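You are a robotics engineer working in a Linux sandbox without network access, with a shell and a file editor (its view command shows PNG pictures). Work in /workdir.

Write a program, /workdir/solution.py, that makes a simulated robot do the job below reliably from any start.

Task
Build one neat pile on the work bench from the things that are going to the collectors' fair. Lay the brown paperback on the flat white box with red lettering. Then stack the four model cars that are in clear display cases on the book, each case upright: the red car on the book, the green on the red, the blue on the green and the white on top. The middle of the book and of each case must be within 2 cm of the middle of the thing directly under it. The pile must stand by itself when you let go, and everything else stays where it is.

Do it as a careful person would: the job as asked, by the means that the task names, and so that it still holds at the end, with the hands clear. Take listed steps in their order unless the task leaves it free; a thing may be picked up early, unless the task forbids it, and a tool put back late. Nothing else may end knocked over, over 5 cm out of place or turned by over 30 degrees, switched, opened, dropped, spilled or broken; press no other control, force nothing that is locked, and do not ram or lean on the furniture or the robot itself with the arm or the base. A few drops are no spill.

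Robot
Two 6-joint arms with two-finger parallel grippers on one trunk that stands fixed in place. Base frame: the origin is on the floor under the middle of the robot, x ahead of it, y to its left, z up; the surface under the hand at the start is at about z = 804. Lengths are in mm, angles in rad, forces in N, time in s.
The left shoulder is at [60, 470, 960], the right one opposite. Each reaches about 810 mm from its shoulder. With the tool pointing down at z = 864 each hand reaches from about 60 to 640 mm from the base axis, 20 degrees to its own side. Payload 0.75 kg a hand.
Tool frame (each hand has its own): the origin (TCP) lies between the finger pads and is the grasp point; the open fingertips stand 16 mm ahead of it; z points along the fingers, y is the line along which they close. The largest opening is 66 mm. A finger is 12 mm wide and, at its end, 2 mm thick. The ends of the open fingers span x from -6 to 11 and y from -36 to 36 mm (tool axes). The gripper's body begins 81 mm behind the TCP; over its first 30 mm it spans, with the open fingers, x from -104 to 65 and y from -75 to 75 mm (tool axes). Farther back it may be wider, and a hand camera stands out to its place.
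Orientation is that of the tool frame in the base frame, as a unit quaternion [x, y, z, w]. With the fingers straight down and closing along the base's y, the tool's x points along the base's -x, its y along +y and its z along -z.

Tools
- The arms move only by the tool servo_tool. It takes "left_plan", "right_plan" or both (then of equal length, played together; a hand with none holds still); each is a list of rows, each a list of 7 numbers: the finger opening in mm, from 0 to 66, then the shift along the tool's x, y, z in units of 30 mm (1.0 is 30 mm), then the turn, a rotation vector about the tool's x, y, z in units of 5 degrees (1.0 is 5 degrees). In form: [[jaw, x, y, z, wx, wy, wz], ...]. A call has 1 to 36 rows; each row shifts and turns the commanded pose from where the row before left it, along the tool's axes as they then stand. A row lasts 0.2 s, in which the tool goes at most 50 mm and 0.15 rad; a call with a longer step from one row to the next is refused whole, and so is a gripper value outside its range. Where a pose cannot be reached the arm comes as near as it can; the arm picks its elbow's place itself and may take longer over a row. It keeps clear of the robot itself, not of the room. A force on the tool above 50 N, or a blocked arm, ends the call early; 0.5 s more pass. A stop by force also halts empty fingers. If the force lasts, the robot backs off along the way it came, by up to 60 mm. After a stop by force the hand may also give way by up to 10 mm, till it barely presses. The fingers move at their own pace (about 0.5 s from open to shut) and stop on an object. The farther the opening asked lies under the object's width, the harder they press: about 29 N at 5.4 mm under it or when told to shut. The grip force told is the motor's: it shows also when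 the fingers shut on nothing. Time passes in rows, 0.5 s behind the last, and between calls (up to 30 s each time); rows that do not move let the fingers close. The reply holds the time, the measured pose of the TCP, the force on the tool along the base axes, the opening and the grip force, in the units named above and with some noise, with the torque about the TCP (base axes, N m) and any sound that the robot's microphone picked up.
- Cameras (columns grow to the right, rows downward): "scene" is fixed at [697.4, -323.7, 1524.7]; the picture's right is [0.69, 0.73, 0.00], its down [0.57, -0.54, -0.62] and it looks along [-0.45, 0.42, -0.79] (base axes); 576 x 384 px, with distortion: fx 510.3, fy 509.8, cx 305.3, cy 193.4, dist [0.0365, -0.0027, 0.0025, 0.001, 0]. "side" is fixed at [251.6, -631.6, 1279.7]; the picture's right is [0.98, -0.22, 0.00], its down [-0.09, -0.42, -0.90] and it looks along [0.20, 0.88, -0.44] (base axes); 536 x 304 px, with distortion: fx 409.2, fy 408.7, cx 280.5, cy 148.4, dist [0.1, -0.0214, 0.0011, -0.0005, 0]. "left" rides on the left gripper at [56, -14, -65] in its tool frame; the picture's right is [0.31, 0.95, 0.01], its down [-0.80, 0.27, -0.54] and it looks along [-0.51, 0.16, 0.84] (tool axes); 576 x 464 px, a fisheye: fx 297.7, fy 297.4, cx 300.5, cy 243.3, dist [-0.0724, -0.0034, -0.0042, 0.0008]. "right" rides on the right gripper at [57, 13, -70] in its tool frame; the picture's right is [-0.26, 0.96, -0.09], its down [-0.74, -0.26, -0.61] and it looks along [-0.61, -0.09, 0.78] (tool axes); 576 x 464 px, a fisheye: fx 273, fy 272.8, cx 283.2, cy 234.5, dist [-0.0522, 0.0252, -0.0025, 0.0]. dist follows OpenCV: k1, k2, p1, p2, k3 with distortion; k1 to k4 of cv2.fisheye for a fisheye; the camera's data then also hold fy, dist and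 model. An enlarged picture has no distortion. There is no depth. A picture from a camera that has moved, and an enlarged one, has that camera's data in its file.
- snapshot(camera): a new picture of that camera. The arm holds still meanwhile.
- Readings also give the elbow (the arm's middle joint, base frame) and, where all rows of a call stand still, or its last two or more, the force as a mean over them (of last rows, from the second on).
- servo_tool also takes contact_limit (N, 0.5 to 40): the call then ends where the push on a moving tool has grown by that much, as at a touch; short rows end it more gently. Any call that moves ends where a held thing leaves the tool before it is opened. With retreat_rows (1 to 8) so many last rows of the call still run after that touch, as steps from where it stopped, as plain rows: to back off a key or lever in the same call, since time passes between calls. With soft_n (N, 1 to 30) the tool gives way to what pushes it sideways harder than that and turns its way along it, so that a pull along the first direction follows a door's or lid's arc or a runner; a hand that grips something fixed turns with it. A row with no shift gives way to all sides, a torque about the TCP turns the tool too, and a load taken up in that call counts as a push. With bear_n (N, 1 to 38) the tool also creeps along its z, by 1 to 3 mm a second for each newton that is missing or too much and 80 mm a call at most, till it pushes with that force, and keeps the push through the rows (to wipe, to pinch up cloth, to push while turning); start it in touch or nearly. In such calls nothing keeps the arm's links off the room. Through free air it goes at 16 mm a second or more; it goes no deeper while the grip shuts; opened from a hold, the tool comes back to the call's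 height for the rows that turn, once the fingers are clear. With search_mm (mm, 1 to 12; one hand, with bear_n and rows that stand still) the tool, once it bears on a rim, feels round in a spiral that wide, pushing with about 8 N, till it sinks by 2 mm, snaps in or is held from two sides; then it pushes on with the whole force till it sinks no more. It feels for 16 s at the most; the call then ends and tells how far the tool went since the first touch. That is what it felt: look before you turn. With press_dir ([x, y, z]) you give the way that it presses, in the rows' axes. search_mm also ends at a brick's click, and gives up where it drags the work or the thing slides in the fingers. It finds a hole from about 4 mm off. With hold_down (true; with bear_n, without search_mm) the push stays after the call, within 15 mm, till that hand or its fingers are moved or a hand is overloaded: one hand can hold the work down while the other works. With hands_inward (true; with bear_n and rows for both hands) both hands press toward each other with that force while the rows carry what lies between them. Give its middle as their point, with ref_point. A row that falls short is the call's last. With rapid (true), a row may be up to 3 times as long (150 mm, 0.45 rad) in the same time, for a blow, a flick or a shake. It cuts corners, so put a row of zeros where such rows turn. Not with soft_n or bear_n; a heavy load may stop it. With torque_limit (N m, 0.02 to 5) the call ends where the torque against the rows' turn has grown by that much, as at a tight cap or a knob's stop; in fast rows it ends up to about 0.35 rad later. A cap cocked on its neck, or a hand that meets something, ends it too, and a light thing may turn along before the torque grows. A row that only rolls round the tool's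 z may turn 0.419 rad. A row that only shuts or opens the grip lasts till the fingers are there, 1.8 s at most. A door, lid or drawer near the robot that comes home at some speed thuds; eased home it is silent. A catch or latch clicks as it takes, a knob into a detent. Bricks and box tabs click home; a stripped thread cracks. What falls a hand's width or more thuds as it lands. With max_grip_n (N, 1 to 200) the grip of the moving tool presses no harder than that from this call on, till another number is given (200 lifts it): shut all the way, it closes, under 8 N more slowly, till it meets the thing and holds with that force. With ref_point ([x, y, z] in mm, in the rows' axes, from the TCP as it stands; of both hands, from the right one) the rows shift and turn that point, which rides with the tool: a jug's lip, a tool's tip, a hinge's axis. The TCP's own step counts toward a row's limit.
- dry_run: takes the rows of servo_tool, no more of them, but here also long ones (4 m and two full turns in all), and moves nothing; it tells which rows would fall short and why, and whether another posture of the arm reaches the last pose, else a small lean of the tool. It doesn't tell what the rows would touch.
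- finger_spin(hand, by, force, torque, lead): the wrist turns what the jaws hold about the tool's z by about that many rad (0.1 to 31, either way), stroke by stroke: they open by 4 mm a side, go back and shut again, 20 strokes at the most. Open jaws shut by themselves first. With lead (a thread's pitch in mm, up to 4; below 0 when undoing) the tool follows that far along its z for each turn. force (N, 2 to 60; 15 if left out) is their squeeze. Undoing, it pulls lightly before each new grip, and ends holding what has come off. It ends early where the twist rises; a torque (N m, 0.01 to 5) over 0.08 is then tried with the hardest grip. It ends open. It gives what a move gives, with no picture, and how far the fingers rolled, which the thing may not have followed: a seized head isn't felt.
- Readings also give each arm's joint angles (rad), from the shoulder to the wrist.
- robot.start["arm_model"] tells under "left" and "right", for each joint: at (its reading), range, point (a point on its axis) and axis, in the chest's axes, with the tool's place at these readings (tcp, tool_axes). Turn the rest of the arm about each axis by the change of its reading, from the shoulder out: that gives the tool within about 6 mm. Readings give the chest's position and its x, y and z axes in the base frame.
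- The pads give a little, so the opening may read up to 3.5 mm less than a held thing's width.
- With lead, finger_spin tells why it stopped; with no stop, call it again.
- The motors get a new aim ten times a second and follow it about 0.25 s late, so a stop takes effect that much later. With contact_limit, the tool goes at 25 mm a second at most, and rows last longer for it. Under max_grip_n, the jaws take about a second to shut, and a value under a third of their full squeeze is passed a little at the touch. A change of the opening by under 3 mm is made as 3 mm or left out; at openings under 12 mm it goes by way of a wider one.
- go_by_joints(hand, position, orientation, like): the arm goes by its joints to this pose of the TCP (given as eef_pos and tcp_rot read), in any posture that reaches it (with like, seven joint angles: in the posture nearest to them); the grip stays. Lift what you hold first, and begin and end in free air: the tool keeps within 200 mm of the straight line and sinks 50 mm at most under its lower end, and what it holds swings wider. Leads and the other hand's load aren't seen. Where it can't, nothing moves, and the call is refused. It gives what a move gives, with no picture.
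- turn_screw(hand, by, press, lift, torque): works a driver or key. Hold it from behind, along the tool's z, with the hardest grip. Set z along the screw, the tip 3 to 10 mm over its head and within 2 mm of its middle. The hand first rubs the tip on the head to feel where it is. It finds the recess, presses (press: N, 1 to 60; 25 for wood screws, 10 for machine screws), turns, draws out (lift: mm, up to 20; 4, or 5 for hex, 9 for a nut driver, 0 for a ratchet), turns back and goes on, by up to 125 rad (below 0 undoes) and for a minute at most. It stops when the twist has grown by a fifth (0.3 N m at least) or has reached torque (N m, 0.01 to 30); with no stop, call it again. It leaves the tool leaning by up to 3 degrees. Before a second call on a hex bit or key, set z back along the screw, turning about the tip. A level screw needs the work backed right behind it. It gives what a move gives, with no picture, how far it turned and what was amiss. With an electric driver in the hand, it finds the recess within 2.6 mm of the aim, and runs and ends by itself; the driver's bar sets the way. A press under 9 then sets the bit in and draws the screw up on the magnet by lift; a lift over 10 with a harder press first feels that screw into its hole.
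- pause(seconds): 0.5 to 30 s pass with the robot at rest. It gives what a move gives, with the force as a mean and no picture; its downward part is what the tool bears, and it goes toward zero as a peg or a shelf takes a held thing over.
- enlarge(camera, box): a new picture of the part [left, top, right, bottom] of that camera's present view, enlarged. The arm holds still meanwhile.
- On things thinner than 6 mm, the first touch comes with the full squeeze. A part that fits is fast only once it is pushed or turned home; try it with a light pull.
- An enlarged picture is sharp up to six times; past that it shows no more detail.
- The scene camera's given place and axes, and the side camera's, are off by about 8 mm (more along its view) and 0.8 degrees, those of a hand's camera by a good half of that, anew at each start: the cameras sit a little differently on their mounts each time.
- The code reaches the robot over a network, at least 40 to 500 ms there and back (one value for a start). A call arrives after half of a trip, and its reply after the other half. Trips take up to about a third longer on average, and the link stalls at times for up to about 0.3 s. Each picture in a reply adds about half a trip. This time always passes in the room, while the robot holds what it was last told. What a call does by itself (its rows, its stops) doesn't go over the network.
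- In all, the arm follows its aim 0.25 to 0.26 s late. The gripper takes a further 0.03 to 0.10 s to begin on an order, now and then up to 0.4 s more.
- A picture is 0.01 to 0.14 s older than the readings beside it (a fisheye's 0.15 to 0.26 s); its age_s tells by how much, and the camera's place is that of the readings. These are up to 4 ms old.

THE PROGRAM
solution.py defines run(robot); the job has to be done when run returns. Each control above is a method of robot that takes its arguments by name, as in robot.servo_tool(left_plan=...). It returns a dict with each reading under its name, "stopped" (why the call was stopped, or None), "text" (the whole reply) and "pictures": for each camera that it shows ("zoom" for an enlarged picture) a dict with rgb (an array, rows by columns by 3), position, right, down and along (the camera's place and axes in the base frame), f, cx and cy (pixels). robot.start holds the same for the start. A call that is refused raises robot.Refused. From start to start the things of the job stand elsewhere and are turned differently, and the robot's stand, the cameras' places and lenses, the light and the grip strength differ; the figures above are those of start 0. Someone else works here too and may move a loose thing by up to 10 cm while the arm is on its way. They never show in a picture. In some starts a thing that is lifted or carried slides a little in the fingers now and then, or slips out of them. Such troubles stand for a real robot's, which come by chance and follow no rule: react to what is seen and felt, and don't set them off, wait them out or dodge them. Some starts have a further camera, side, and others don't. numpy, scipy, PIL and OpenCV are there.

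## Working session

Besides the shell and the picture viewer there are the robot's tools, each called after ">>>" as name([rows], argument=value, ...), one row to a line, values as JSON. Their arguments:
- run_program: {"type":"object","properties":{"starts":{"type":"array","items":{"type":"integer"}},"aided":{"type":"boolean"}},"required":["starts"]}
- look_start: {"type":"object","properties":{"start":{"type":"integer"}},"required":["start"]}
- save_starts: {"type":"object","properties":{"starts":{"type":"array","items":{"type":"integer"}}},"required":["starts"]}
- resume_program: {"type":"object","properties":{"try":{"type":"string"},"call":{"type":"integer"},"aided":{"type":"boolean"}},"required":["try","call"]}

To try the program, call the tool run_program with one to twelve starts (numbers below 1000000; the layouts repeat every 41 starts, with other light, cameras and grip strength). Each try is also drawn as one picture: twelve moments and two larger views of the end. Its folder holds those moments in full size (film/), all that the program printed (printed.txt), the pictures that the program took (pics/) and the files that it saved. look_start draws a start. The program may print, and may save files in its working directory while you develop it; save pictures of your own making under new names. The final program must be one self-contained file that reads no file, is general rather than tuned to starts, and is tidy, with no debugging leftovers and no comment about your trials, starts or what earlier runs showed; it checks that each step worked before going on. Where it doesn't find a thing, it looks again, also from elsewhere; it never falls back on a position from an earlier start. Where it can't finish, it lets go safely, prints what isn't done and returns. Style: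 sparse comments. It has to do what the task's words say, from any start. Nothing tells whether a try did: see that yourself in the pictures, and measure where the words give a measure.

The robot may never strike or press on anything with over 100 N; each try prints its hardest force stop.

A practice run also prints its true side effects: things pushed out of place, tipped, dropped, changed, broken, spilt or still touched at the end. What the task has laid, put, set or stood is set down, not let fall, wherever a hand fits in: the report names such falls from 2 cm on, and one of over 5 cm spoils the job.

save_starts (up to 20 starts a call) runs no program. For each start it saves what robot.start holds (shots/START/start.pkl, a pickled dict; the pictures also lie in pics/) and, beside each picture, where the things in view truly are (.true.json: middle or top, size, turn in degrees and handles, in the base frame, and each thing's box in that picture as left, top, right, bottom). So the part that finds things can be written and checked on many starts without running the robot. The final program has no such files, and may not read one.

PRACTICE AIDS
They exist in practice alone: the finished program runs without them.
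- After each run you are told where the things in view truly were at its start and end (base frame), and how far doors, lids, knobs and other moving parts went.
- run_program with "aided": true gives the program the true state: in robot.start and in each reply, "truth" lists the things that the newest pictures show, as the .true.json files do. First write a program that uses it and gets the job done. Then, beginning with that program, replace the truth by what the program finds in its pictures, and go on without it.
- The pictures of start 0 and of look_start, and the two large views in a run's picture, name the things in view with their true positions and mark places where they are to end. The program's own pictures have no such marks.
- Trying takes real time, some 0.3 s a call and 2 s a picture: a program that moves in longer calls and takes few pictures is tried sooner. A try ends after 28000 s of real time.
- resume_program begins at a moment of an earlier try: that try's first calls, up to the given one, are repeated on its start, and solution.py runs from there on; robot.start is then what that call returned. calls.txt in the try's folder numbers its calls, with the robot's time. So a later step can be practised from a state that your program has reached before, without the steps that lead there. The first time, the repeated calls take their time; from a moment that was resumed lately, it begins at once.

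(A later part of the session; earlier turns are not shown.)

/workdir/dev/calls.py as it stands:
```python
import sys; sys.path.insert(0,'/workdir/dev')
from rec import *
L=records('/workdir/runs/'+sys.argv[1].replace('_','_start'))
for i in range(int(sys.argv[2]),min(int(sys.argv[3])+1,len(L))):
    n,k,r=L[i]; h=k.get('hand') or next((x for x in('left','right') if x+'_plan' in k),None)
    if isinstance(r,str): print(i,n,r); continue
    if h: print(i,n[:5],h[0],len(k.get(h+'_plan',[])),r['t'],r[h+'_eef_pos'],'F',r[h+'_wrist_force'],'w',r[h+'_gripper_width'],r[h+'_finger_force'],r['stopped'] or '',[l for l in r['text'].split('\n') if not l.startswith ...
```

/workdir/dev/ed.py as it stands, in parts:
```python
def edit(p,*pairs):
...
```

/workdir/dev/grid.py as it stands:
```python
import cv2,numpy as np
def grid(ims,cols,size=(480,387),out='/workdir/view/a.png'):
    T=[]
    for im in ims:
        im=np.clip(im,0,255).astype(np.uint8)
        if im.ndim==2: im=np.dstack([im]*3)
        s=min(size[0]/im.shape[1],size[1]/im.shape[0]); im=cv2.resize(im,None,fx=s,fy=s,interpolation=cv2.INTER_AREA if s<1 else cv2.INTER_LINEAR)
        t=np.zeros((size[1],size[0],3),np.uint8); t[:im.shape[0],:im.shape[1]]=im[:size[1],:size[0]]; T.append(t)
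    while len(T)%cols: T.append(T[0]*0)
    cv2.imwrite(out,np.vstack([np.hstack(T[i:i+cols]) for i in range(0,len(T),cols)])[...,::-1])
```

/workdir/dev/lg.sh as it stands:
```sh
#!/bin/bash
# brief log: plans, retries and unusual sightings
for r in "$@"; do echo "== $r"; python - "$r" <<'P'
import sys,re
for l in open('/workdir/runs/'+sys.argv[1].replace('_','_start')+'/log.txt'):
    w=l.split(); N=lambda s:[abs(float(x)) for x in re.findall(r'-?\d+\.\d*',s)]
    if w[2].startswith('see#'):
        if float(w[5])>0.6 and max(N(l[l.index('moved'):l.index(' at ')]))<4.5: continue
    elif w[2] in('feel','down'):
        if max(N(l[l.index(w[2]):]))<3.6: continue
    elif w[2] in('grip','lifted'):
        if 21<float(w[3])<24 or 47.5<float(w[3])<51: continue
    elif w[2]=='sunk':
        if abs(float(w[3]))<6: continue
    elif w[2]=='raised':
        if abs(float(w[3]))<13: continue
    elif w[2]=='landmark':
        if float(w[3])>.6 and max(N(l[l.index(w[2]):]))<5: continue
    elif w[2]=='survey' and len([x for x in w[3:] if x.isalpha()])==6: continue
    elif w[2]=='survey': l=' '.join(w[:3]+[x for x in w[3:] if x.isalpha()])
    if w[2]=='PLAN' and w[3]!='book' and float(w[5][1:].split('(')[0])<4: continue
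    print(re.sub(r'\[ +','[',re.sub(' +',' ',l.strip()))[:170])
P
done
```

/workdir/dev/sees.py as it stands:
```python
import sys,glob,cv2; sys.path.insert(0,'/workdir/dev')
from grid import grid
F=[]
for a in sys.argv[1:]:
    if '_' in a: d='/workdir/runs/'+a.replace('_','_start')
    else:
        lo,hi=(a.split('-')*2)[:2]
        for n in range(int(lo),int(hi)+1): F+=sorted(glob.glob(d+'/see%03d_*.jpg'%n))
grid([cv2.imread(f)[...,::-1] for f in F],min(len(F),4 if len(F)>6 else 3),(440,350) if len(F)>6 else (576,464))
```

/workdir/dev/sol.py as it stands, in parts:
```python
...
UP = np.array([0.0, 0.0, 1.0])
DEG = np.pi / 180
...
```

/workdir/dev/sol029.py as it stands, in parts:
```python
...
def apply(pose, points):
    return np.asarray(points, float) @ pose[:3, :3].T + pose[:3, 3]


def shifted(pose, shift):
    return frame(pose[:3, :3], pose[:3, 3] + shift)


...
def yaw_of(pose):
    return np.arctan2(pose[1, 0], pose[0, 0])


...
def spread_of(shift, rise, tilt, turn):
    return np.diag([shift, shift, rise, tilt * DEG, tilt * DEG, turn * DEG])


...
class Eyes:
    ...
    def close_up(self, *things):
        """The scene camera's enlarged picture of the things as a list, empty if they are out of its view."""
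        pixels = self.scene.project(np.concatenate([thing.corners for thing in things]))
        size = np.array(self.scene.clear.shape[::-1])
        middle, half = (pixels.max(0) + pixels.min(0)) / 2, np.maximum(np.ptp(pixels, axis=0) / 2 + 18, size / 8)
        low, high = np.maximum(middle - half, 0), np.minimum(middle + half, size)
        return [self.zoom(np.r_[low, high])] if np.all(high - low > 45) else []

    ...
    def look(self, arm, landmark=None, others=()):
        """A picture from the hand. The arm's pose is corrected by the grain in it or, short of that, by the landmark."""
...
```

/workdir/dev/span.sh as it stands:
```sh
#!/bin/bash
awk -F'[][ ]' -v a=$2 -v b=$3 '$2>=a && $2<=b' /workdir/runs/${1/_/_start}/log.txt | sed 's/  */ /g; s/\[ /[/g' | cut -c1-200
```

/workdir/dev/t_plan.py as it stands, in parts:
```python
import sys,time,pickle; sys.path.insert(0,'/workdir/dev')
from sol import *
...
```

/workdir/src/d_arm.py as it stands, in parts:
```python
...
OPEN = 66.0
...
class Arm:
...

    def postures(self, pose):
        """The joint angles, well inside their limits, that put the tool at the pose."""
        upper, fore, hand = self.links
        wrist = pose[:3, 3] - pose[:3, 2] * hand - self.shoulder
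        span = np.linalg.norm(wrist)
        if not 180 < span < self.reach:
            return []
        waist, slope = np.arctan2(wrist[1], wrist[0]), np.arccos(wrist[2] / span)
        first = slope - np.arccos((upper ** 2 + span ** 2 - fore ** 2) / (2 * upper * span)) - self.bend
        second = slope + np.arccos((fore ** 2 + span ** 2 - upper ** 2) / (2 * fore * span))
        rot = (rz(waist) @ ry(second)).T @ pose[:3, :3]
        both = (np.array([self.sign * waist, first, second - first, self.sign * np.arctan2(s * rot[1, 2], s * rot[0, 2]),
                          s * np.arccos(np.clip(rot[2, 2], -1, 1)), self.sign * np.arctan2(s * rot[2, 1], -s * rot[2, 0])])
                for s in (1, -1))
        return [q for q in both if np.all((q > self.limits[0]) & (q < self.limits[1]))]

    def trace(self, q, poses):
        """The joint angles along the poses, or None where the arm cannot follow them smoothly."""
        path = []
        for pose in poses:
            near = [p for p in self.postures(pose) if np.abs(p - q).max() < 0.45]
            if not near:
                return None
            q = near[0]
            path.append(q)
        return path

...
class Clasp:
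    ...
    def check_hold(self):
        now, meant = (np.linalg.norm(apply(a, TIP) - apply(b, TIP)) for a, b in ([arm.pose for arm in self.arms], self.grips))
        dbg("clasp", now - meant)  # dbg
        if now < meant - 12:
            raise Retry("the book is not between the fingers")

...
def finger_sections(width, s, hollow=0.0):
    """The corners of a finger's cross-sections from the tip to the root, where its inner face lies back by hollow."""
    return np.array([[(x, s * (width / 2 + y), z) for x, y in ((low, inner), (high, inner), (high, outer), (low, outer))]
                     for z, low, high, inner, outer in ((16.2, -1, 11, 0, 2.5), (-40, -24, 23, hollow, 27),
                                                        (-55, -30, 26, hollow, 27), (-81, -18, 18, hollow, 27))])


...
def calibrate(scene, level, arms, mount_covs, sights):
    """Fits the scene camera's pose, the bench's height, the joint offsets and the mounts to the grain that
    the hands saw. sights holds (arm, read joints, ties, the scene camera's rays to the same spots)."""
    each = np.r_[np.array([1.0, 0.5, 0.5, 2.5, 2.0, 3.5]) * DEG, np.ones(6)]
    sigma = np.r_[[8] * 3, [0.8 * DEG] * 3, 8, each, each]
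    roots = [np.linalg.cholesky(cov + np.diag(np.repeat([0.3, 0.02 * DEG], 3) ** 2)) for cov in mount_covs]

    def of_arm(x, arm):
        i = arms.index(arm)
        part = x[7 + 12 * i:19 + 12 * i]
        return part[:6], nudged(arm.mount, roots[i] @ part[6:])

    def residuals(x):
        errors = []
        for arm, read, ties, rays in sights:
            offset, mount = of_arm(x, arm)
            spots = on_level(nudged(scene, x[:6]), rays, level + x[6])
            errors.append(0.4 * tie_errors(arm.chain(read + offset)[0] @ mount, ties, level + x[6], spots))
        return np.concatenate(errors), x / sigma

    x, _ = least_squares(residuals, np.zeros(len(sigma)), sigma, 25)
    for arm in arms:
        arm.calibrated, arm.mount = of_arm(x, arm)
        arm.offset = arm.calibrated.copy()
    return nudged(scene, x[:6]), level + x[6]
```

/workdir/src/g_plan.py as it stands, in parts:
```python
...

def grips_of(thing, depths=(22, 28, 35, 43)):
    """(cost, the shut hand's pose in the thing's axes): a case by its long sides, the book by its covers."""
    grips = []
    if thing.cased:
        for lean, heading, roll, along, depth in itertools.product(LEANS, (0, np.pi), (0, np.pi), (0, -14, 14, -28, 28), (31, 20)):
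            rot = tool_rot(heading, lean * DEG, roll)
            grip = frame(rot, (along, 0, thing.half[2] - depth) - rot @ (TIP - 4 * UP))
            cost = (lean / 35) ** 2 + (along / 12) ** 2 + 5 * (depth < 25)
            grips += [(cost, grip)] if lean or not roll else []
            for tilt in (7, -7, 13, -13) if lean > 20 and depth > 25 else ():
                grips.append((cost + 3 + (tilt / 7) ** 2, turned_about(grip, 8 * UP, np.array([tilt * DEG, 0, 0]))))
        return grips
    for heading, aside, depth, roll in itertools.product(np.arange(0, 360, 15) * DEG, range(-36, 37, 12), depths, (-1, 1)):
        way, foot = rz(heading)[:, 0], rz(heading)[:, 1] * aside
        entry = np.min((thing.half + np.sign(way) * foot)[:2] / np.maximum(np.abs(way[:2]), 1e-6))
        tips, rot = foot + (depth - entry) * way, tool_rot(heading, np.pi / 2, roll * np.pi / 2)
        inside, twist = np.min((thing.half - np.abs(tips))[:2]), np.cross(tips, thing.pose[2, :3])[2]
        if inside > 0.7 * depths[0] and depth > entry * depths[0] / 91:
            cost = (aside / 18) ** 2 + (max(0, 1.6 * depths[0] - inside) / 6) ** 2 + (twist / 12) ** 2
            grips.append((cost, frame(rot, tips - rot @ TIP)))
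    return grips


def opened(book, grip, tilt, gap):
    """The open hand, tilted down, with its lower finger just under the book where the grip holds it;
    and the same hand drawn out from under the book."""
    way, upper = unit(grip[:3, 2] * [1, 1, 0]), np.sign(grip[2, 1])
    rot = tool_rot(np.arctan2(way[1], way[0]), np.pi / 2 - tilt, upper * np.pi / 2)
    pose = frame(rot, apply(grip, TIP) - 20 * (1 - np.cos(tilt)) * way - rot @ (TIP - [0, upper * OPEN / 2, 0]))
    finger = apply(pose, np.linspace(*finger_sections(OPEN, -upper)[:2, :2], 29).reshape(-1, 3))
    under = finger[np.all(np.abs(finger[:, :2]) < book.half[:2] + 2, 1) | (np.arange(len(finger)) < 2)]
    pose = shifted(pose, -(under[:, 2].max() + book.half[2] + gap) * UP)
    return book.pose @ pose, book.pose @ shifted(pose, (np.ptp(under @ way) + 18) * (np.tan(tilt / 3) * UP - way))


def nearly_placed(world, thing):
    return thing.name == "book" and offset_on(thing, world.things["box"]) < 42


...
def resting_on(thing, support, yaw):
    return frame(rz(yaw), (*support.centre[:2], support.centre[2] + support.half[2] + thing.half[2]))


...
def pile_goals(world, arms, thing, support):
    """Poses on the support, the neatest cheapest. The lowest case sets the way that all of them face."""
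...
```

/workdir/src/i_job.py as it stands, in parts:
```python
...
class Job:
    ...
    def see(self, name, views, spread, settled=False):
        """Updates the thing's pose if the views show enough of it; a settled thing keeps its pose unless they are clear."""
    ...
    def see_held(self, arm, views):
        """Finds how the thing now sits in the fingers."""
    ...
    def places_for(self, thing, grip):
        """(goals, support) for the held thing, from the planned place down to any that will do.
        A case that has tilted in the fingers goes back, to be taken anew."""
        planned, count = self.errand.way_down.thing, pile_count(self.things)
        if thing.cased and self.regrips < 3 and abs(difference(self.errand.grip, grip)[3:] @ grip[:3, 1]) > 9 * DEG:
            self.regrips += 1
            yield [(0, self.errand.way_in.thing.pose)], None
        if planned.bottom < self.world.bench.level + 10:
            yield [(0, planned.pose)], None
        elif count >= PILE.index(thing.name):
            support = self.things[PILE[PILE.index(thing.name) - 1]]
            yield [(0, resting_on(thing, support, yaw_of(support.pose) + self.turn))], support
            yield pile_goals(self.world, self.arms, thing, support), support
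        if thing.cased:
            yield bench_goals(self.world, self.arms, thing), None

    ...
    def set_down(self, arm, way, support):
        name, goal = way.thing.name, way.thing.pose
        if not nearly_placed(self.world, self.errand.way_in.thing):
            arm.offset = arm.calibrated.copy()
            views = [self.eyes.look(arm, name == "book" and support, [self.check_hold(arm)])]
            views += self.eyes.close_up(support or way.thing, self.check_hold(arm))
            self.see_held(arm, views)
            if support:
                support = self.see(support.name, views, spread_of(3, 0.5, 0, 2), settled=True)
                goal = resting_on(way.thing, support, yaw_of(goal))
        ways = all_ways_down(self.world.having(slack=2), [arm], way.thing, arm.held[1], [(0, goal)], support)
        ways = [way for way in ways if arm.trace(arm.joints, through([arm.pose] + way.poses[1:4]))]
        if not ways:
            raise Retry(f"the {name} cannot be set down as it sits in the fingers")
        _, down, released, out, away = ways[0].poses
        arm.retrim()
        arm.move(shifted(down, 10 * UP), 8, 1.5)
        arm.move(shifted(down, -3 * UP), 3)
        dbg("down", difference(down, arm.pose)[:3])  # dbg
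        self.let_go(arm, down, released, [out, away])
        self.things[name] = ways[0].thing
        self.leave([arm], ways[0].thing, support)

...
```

```bash
cd /workdir && dev/lg.sh 029_38 029_93 029_41 029_45 029_48 029_55 | uniq | grep -v "see#.* \(red\|green\|blue\|white\) share 0.5"
```

```text
== 029_38
[46 63s] PLAN book left c13.3(3.4 7.5) tip[52. -30. 0.] head -118>-88 pitch 25>25 jaw66 [427.7 216.5 865.5] > [279.6 164.5 848.1] 122
[66 115s] grip 25.1
[70 119s] see#5 book share 0.99 [108, 192] moved [14.6 -3.3 -10.4] [6.4 -11.2 15.3] at [443.9 206.3 927.2]
[73 128s] sunk 17.69
[77 134s] RETRY there is no place for the book
[140 216s] PLAN book left c37.8(3.9 21.1) tip[68. 7. 0.] head -71>-107 pitch 17>25 jaw66 [373.3 193.9 847.9] > [262.7 152.2 847.9] 88
[160 264s] grip 27.1
[161 267s] lifted 24.2
[164 268s] see#11 book share 0.83 [126, 182] moved [-15.8 -1.4 -20.6] [14.4 11.4 -14. ] at [355.9 189.4 907.4]
[167 274s] landmark 0.79 [15.6 5.7 0.2]
[168 274s] see#13 book share 0.57 [130, 200] moved [-18.6 -5.1 2.8] [-0.2 -1.1 -4.4] at [266.7 145.8 917.1]
[168 274s] see#14 book share 0.57 [130, 199] moved [-0. -0. -0.] [0. 0. 0.] at [266.7 145.8 917.1]
[182 299s] see#16 book share 0.48 [216, 203, 196] moved [5.3 -2.8 -0. ] [-0.3 -1.4 -1.9] at [268.1 149.4 847.9]
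[182 299s] see#17 box share 0.38 [40, 37, 40] moved [-0.7 3.7 0.1] [0. 0. -1.7] at [262.1 155.9 822. ]
[243 380s] PLAN book left c9.5(1.6 7.6) tip[73. -0. 0.] head -94>-94 pitch 25>25 jaw66 [267.6 149.2 847.4] > [246.2 148.4 848. ] 86
[267 418s] see#22 book share 0.88 [135, 191] moved [-9.9 3.5 -4.8] [5.1 5. -7.7] at [256.9 144.2 874. ]
[295 463s] feel [-0.4 0.7 -4.5]
[296 465s] feel [-0.5 1.5 -5.7]
[305 476s] see#29 red share 0.93 [58, 0] moved [22.8 3.9 -0.4] [0.2 -0.2 -0.7] at [526.9 131.4 902.4]
[361 562s] see#44 blue share 0.00 [69] moved [0. 0. 0.] [0. 0. 0.] at [295. -55.2 830.8]
[362 562s] see#45 blue share 0.00 [69, 55] moved [0. 0. 0.] [0. 0. 0.] at [295. -55.2 830.8]
[362 562s] RETRY the blue is not where it should be
[448 683s] down [1.1 -2.3 6.1]
== 029_93
[48 52s] PLAN book left c15.7(2.0 4.8) tip[-0. -34. 0.] head 12>37 pitch 23>37 jaw66 [454.7 253.3 844. ] > [325.5 62.4 839.8] -53
[69 100s] see#4 book share 0.96 [88, 168] moved [-1.2 -7.5 -2.1] [-2.6 1.3 -4.1] at [461.3 242.3 927. ]
[72 109s] RETRY there is no place for the book
[137 177s] PLAN book left c15.4(1.6 4.6) tip[-12. -34. 0.] head 9>37 pitch 23>37 jaw66 [460.1 248.1 844.3] > [325.7 62.2 840.3] -53
[160 217s] see#10 book share 0.96 [120, 168] moved [0.7 -7.9 -3. ] [-2.6 1.5 -4. ] at [471.1 232.4 920.2]
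[165 226s] RETRY the left arm cannot follow its path
[195 261s] RETRY the left arm cannot follow its path
[226 298s] RETRY the left arm cannot follow its path
[268 350s] see#20 book share 0.80 [196, 148, 223] moved [5.8 -1. 0.3] [-0.4 0.4 0.1] at [331.7 61.3 840.4]
[366 456s] PLAN green right c10.4(0.6 0.0) tip[-12. 0. -0.] head 6>127 pitch 62>62 jaw66 [500.2 -8.3 822.9] > [333.6 61.5 921.8] 127
[428 537s] down [-0.4 1.4 4.6]
[434 544s] see#44 blue share 0.65 [68, 6] moved [-1.5 5.3 0.9] [-0. -0. 0.3] at [329.9 70.7 968.2]
[434 544s] PLAN white right c11.5(2.7 1.5) tip[17. -2. -10.] head 94>121 pitch 40>41 jaw66 [560.1 -93.9 822.5] > [329.9 70.7 1015.2] 127
[451 562s] grip 51.1
[452 565s] lifted 51.1
[472 593s] see#54 red share 0.60 [50] moved [-0.2 0.4 0. ] [0. -0. -0.1] at [333.7 61.4 874.9]
== 029_41
[44 57s] PLAN book left c5.5(1.0 2.2) tip[62. 4. 0.] head -78>-98 pitch 12>25 jaw66 [486.3 253.1 868.2] > [361.7 93.9 845.6] 67
[272 371s] see#36 white share 0.92 [48, 42] moved [-1.3 2.6 -4.6] [0.1 0.8 -0.9] at [395.5 -125.1 893.6]
== 029_45
[44 72s] PLAN book right c14.0(0.4 1.8) tip[-62. 12. 0.] head 90>85 pitch 29>25 jaw66 [316.1 254.9 824.7] > [305.8 30.8 829.4] 85
[71 142s] sunk -10.72
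[75 148s] RETRY the right arm does not rise
[136 244s] PLAN book left c27.9(5.3 11.8) tip[-60. 32. 0.] head 17>-65 pitch 45>25 jaw66 [315.2 263. 823.3] > [306.9 32.7 829.4] -5
[160 307s] see#9 book share 0.85 [124, 183] moved [-13.6 0. 7. ] [1.8 0.5 3.3] at [308.3 274.4 916.6]
[178 344s] see#14 book share 0.72 [196, 219, 223] moved [4.8 -0.1 0.4] [-0.3 -0.2 2.5] at [311.7 32.5 829.8]
[282 516s] see#25 green share 0.00 [74] moved [0. 0. 0.] [0. 0. 0.] at [531.4 -61.3 812.2]
[283 516s] see#26 green share 0.00 [74, 52] moved [0. 0. 0.] [0. 0. 0.] at [531.4 -61.3 812.2]
[283 516s] RETRY the green is not where it should be
[367 649s] see#30 green share 0.97 [40, 47] moved [-0.8 -1.2 -15.7] [0.2 -0.7 0.8] at [549. 9. 870.9]
[440 780s] see#48 white share 0.81 [49, 49] moved [-0.1 -0.2 -5.3] [-0. -3. 0.5] at [308.3 37.6 1048.5]
== 029_48
[45 76s] PLAN green left c9.5(0.0 0.0) tip[-25. 0. -11.] head 17>-45 pitch 51>51 jaw66 [591.9 67.3 827.2] > [438. -56. 827.1] -45
[79 160s] PLAN book left c14.6(4.2 3.1) tip[-58. 34. 0.] head 63>45 pitch 37>25 jaw66 [462.4 223.1 863.6] > [351. 178.3 844.6] 75
[121 248s] see#14 book share 0.42 [223, 129, 223] moved [-1.8 -1.2 1.7] [-0.3 -0.6 0.3] at [348.8 175.1 846.2]
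[121 248s] RETRY the book is not where it should be
[180 343s] survey green red blue white book
[180 343s] RETRY not found: box
[271 508s] PLAN book left c26.4(7.6 10.0) tip[36. 34. 0.] head -14>-45 pitch 39>37 jaw66 [334.5 138.2 844.2] > [281.3 105.6 844.3] 45
[299 578s] see#25 book share 0.85 [95, 207] moved [5.7 6.7 0.8] [1.4 -3.5 3.2] at [347.6 141.5 909.9]
[303 588s] see#27 book share 0.82 [109, 197] moved [-1.4 5.8 0.6] [0.3 -0. -0.1] at [300.9 104.5 919.3]
[316 615s] see#30 book share 0.56 [186, 164, 223] moved [-0.6 -4.6 -0.2] [-0. 0.3 -0.5] at [311.1 108.5 844.3]
[316 615s] PLAN book left c11.3(2.7 7.4) tip[-38. 42. 0.] head -76>-76 pitch 25>25 jaw66 [311.1 108.5 844.3] > [290.1 90.6 844.1] -16
[356 691s] PLAN book left c10.8(1.6 7.1) tip[-73. 39. 0.] head -90>-90 pitch 25>25 jaw66 [309.1 106. 844.9] > [287.2 88. 844.1] -45
[381 734s] see#44 book share 0.77 [131, 192] moved [-5.1 0.7 0.2] [-0.6 2.3 -2.1] at [300.2 102.2 861.8]
[396 766s] see#47 box share 0.56 [35, 14, 35] moved [-3.1 -5.9 0.4] [0. 0. -3.1] at [284.1 82.1 818.6]
[464 884s] down [2. -3.6 3.8]
[505 958s] PLAN white right c8.8(2.9 0.0) tip[3. -2. -10.] head 95>125 pitch 41>41 jaw66 [411. -193.2 827.2] > [287.8 85.6 1020.5] 131
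[545 1035s] see#81 white share 0.46 [70] moved [-0.3 -1.4 -0.1] [-0. 0. 2.7] at [286.2 85.2 1020.4]
== 029_55
[80 127s] PLAN book left c10.0(3.8 6.3) tip[-54. 0. 0.] head -87>-98 pitch 6>25 jaw66 [466. 299.4 858.1] > [372.4 -42.1 834.2] -98
[100 161s] see#10 book share 0.88 [171] moved [0. -6.5 -0.7] [0.3 -0. -0.9] at [465.8 292.9 857.8]
[122 202s] see#15 box share 0.57 [22, 28, 39] moved [0.3 0.2 0.2] [0. 0. 0.] at [371.1 -53.8 808.5]
```

```bash
cd /workdir && dev/span.sh 029_48 98 121; python dev/calls.py 029_48 108 121 | cut -c1-200; python dev/sees.py 029_48 12-14
```

```text
[99 208s] see#10 book share 0.87 [203] moved [-0.7 1.8 1. ] [0.4 -0. 0.3] at [462.9 223.5 863.8]
[101 213s] grip 21.8
[102 216s] raised 6.15
[102 216s] lifted 21.8
[105 217s] see#11 book share 0.76 [159, 192] moved [-0. 0.1 2.8] [1. -1.6 1.1] at [463.2 227.7 941. ]
[108 224s] landmark 0.98 [1.2 0.6 -0.6]
[109 224s] see#12 book share 0.90 [150, 184] moved [0.1 -1.1 0. ] [0.5 0.1 -1.1] at [351.3 181.6 910.3]
[109 224s] see#13 box share 0.95 [104, 126] moved [0.3 -0. -0.1] [0. 0. -0.3] at [353.8 187.9 818.5]
[112 232s] down [0.7 -0.5 -0.1]
[113 236s] sunk 1.29
[113 236s] sunk 1.29
[121 248s] see#14 book share 0.42 [223, 129, 223] moved [-1.8 -1.2 1.7] [-0.3 -0.6 0.3] at [348.8 175.1 846.2]
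[121 248s] RETRY the book is not where it should be
110 servo l 8 228.6 [293.3, 113.8, 881.2] F [-3.5, 15.7, 4.2] w 21.8 24.9  
111 servo l 1 229.8 [293.4, 114.0, 879.9] F [-3.3, 13.0, 4.0] w 21.8 24.7  
112 servo l 7 232.3 [293.7, 113.4, 869.3] F [-2.8, 12.4, 7.6] w 21.8 24.6  
113 servo l 10 235.5 [298.7, 115.0, 851.3] F [2.6, -18.0, -10.2] w 66.0 0.0  
114 servo l 1 236.7 [298.6, 115.5, 850.8] F [1.7, -11.5, -8.5] w 66.0 0.1  
115 servo l 10 239.2 [276.4, 93.9, 854.7] F [-1.4, 18.6, 6.0] w 66.0 0.0  
118 servo l 20 246.8 [267.4, 78.6, 943.3] F [1.9, -1.8, -9.3] w 66.0 0.1  
```

View /workdir/view/a.png

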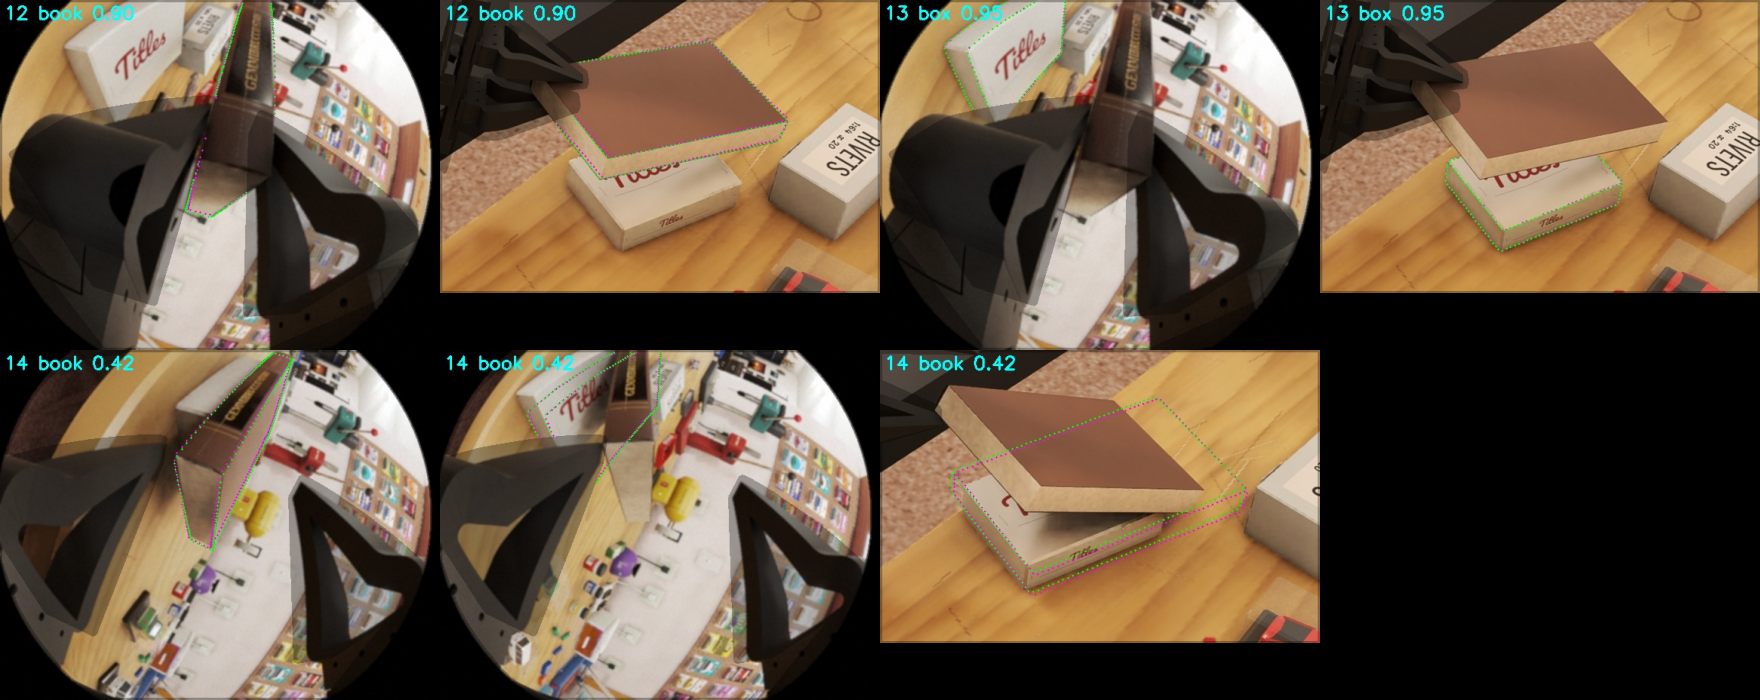

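```bash
cd /workdir && dev/span.sh 029_38 50 77; python dev/calls.py 029_38 60 77 | cut -c1-200; python dev/sees.py 029_38 4-5 10-11
```

```text
[52 94s] see#1 book share 0.98 [194, 196] moved [-0.4 -0.1 -1.2] [0.6 -0.2 -0.1] at [427.4 216.3 864.3]
[55 98s] see#2 book share 0.92 [214] moved [-0.2 -0.5 0.5] [-0.1 0. 0.1] at [427.2 215.9 864.8]
[58 102s] see#3 book share 0.81 [223] moved [2.2 0.5 0.6] [0. -0. 0.2] at [429.4 216.4 865.4]
[61 107s] feel [0.1 -0. 0.1]
[62 109s] feel [-0.4 -0.3 0.3]
[64 110s] see#4 book share 0.73 [215] moved [-0.2 -0.3 1.6] [0.1 1.4 -0.1] at [429.1 216.1 867. ]
[66 115s] grip 25.1
[67 118s] raised 6.69
[67 118s] lifted 23.1
[70 119s] see#5 book share 0.99 [108, 192] moved [14.6 -3.3 -10.4] [6.4 -11.2 15.3] at [443.9 206.3 927.2]
[70 119s] see#6 book share 0.99 [108, 192] moved [0. -0. 0.] [0. -0. 0.] at [443.9 206.3 927.2]
[73 128s] sunk 17.69
[75 132s] sunk 0.44
[77 134s] RETRY there is no place for the book
60 servo l 3 105.4 [469.8, 304.3, 874.5] F [20.7, 0.8, -7.1] w 66.0 0.0  
61 servo l 5 107.2 [460.1, 288.5, 871.4] F [19.9, -0.4, -7.4] w 66.0 0.1  
62 servo l 5 108.9 [451.9, 271.6, 868.4] F [19.8, -0.1, -7.1] w 66.0 0.0  
65 servo l 8 113.5 [456.8, 271.6, 908.7] F [-19.1, 0.5, 0.4] w 25.1 20.7  
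66 servo l 2 114.7 [456.8, 271.5, 908.9] F [-14.0, -0.4, -0.6] w 25.1 20.7  
67 servo l 10 117.5 [457.5, 271.4, 956.3] F [0.6, -0.2, -13.1] w 23.1 22.8  
71 servo l 3 121.9 [442.4, 277.8, 956.5] F [20.5, -0.8, -10.0] w 23.1 23.6  
72 servo l 11 124.9 [440.8, 278.2, 912.4] F [-1.1, 0.5, 5.3] w 22.4 20.6  
73 servo l 10 127.7 [437.3, 276.2, 886.5] F [8.5, 1.7, 11.1] w 62.9 0.1  
74 servo l 4 129.2 [438.9, 282.2, 889.4] F [-3.0, -1.2, -5.8] w 65.8 0.0  
75 servo l 8 131.6 [438.0, 285.0, 869.4] F [-10.8, 0.8, 4.7] w 65.8 0.3  
76 servo l 2 132.8 [438.1, 284.5, 869.4] F [-6.2, 0.5, 4.3] w 65.8 0.3  
77 servo l 1 133.8 [438.2, 283.3, 868.8] F [-15.5, 2.2, 4.3] w 65.8 0.3  
```

View /workdir/view/a.png

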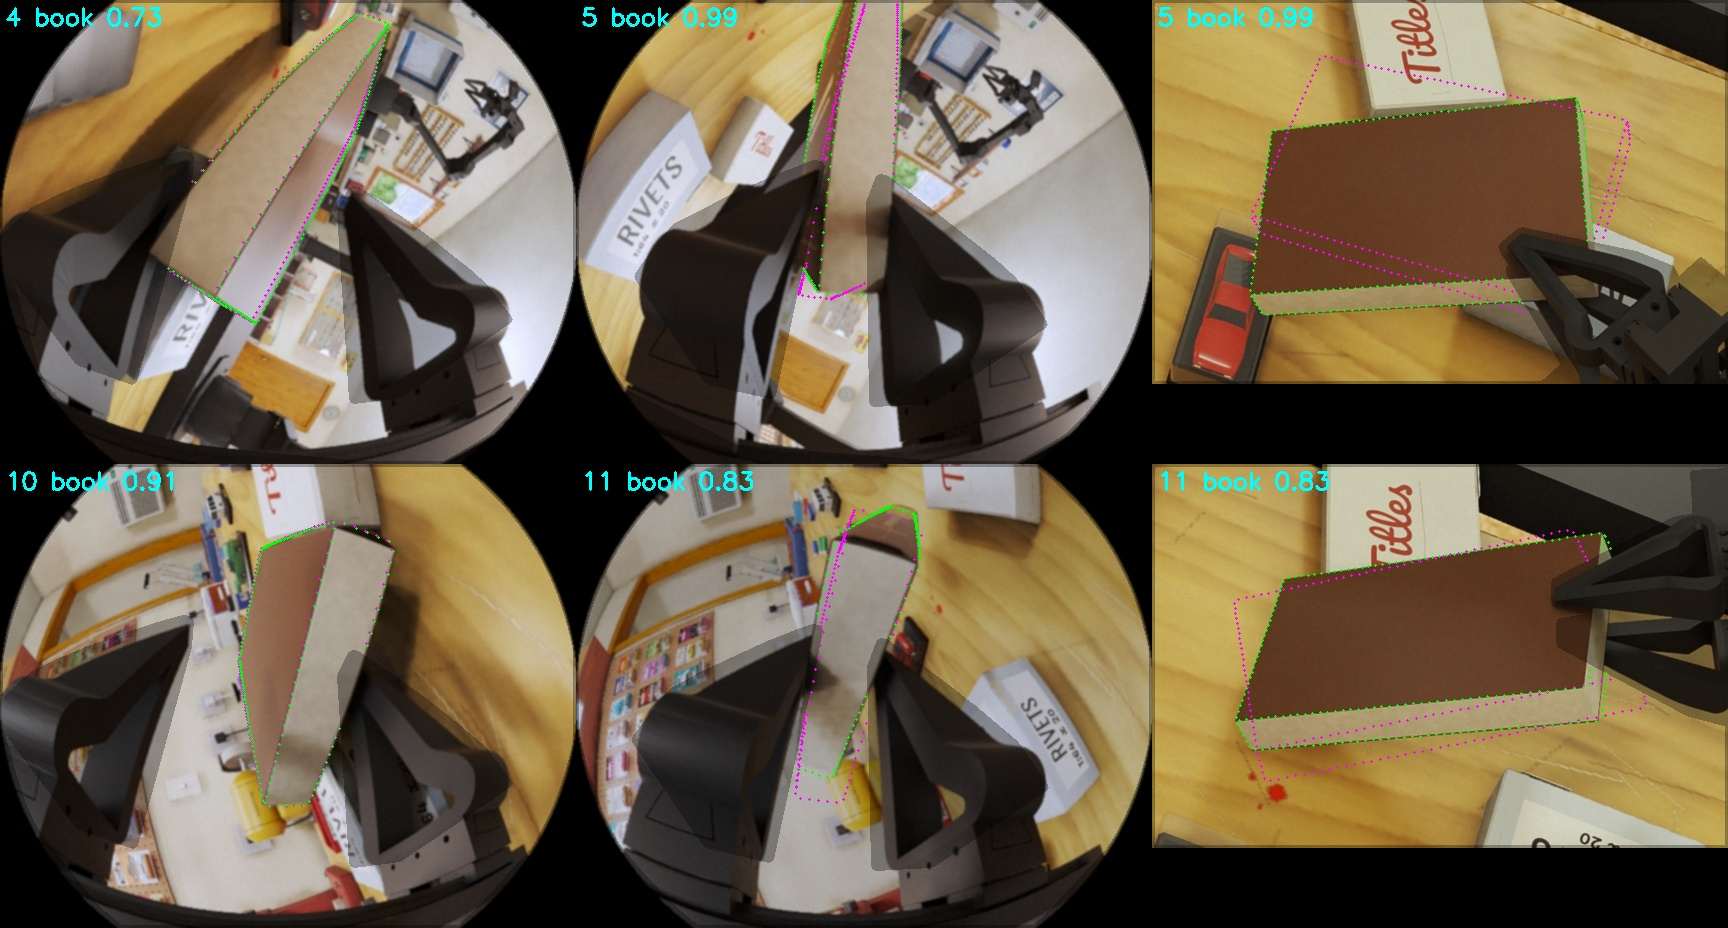

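```bash
cd /workdir && cat > /tmp/e.py <<'EOF'
import sys; sys.path.insert(0,'/workdir/dev')
from ed import edit
edit('g_plan.py',('    finger = apply(pose, np.linspace(*finger_sections','\n\ndef nearly_placed','''    sides = np.linspace(*finger_sections(OPEN, -upper)[:2, :2], 29)
    finger = apply(pose, np.r_[np.linspace(*sides[0], 7), sides.reshape(-1, 3)])
    under = finger[np.all(np.abs(finger[:, :2]) < book.half[:2] + 2, 1) | (np.arange(len(finger)) < 7)]
    pose = shifted(pose, -(under[:, 2].max() + book.half[2] + gap) * UP)
    draw = behind_edge(book, under, way).max() + 16
    return book.pose @ pose, book.pose @ shifted(pose, draw * (np.tan(tilt / 3) * UP - way))
'''),
('''        entry = np.min((thing.half + np.sign(way) * foot)[:2] / np.maximum(np.abs(way[:2]), 1e-6))
''','''        entry = behind_edge(thing, foot, way)
'''),
('def grips_of','''def behind_edge(book, points, way):
    """How far the points have come since they crossed the book's edge, going that way (the book's axes)."""
    return np.min((book.half + np.sign(way) * points)[..., :2] / np.maximum(np.abs(way[:2]), 1e-6), -1)


def grips_of'''),
('cost = (aside / 18) ** 2 + (max','cost = (aside / 12) ** 2 + (max'))
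edit('d_arm.py',('''    def postures(self, pose):
        """The joint angles, well inside their limits, that put the tool at the pose."""''','''    def postures(self, pose, lax=False):
        """The joint angles that put the tool at the pose: well inside their limits or, if lax, just inside them."""'''),
('if not 180 < span < self.reach:','if not 180 - 15 * lax < span < self.reach + 4 * lax:'),
('np.all((q > self.limits[0]) & (q < self.limits[1]))]','np.all((q > self.limits[0] - 0.07 * lax) & (q < self.limits[1] + 0.07 * lax))]'),
('near = [p for p in self.postures(pose) if','near = [p for p in self.postures(pose, lax=True) if'))
edit('i_job.py',('''            yield [(0, resting_on(thing, support, yaw_of(support.pose) + self.turn))], support
            yield pile_goals(self.world, self.arms, thing, support), support
''','''            yaw = yaw_of(support.pose) + self.turn
            yield [(0, resting_on(thing, support, yaw))], support
            yield pile_goals(self.world, self.arms, thing, support), support
            yield [(abs(turn), resting_on(thing, support, yaw + turn * DEG)) for turn in (-21, -14, -7, 7, 14, 21)], support
'''),
('''            arm.offset = arm.calibrated.copy()
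            views = [self.eyes.look(arm, name''','''            self.see_held(arm, views)''','''            arm.offset = arm.calibrated.copy()
            views = self.eyes.close_up(support or way.thing, self.check_hold(arm))
            landmark = name == "book" and self.see("box", views, spread_of(7, 0.3, 0, 4), settled=True)
            views.insert(0, self.eyes.look(arm, landmark, [self.check_hold(arm)]))
'''))
EOF
python /tmp/e.py && ./build.sh && for s in 93 41 45 48 55; do cp runs/029_start$s/w1.pk cache/world$s.pk; done; ls cache/world*.pk | sed 's/[^0-9]//g' | sort -n | OMP_NUM_THREADS=1 timeout 570 xargs -P2 -n1 python dev/t_brief.py | tr '\n' '|'
```

```text
1  BO15 BO3 RE1 GR1 BL3 WH2 14s|3  BO8 RE0 bl0 GR2 BL2 WH10 10s|4  BO8 RE6 GR0 BL0 WH0 8s|5  BO8 BO3 RE1 GR10 BL1 WH1 9s|6  BO13 BO4 RE0 GR3 BL0 wh0 WH2 21s|2  wh2 bl0 gr1 BO18 RE0 GR1 wh0 BL10 WH0 84s|7  gr9 BO15 RE0 GR1 BL3 WH5 35s|9  BO8 RE0 GR0 BL0 wh0 WH1 9s|8  BO20 RE0 GR3 BL1 wh0 WH1 24s|11  BO15 BO3 RE0 wh5 GR12 BL2 WH11 19s|10  BO13 BO6 RE0 gr0 GR0 BL9 wh0 WH2 21s|12  BO14 RE0 GR1 BL2 WH3 17s|13  BO13 BO8 RE0 GR26 bl0 BL0 wh2 WH1 28s|14  wh2 BO10 RE0 GR1 BL0 WH0 18s|15  BO7 RE1 GR0 BL0 WH5 6s|16  re23 gr1 CLASP10 RE1 GR0 BL0 WH0 9s|17  BO9 BO3 RE16 GR1 BL1 WH12 10s|19  BO10 RE0 GR25 BL0 WH1 8s|18  gr31 BO9 RE0 GR0 BL2 WH6 17s|21  BO3 RE0 GR1 BL1 WH1 3s|20  BO13 RE0 GR1 BL1 wh0 WH2 16s|23  BO8 RE0 GR0 BL0 WH1 6s|24  BO10 RE7 GR4 BL1 WH1 7s|22  bl0 BO11 RE0 GR1 BL0 WH3 23s|25  BO9 RE0 GR0 BL0 WH2 9s|26  BO8 RE0 GR0 BL0 WH0 7s|27  BO11 RE0 GR3 BL2 wh0 WH1 10s|29  BO4 RE0 GR1 BL1 WH1 4s|30  BO8 RE0 GR9 BL0 WH1 7s|28  gr13 BO8 RE1 GR2 BL0 WH3 22s|31  BO6 RE0 GR1 BL0 WH2 5s|33  BO7 RE0 GR1 BL0 WH1 5s|34  re12 BO4 RE0 GR9 BL0 WH1 7s|32  BO11 BO6 RE0 GR2 BL0 WH18 18s|35  BO4 RE6 GR0 BL7 WH1 3s|37  BO4 RE0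 GR1 BL0 WH1 3s|36  re12 BO6 RE1 GR6 BL7 WH2 11s|38  BO15 RE0 GR8 BL0 wh0 WH1 20s|39  gr7 BO11 RE5 GR1 BL0 WH1 18s|41  BO6 RE0 GR3 BL0 WH1 5s|40  BO18 BO3 RE33 GR1 BL1 WH1 16s|45  BO14 RE2 GR1 BL0 WH0 16s|48  gr9 BO15 RE0 GR1 BL3 WH5 31s|55  wh2 BO10 RE0 GR1 BL0 WH0 17s|57  re2 gr1 CLASP8 RE0 GR1 BL0 WH0 9s|59  GR27 BL2 WH7 1s|75  re15 BO4 RE0 GR9 BL0 WH1 7s|93  BO16 BO3 RE0 wh4 GR12 BL2 WH12 19s|52  none none none FAIL 84s|98  gr4 BO31 RE2 GR1 BL0 WH0 45s|
```

```bash
cd /workdir && cp dev/sol.py dev/sol030.py
```

```text
(no output)
```

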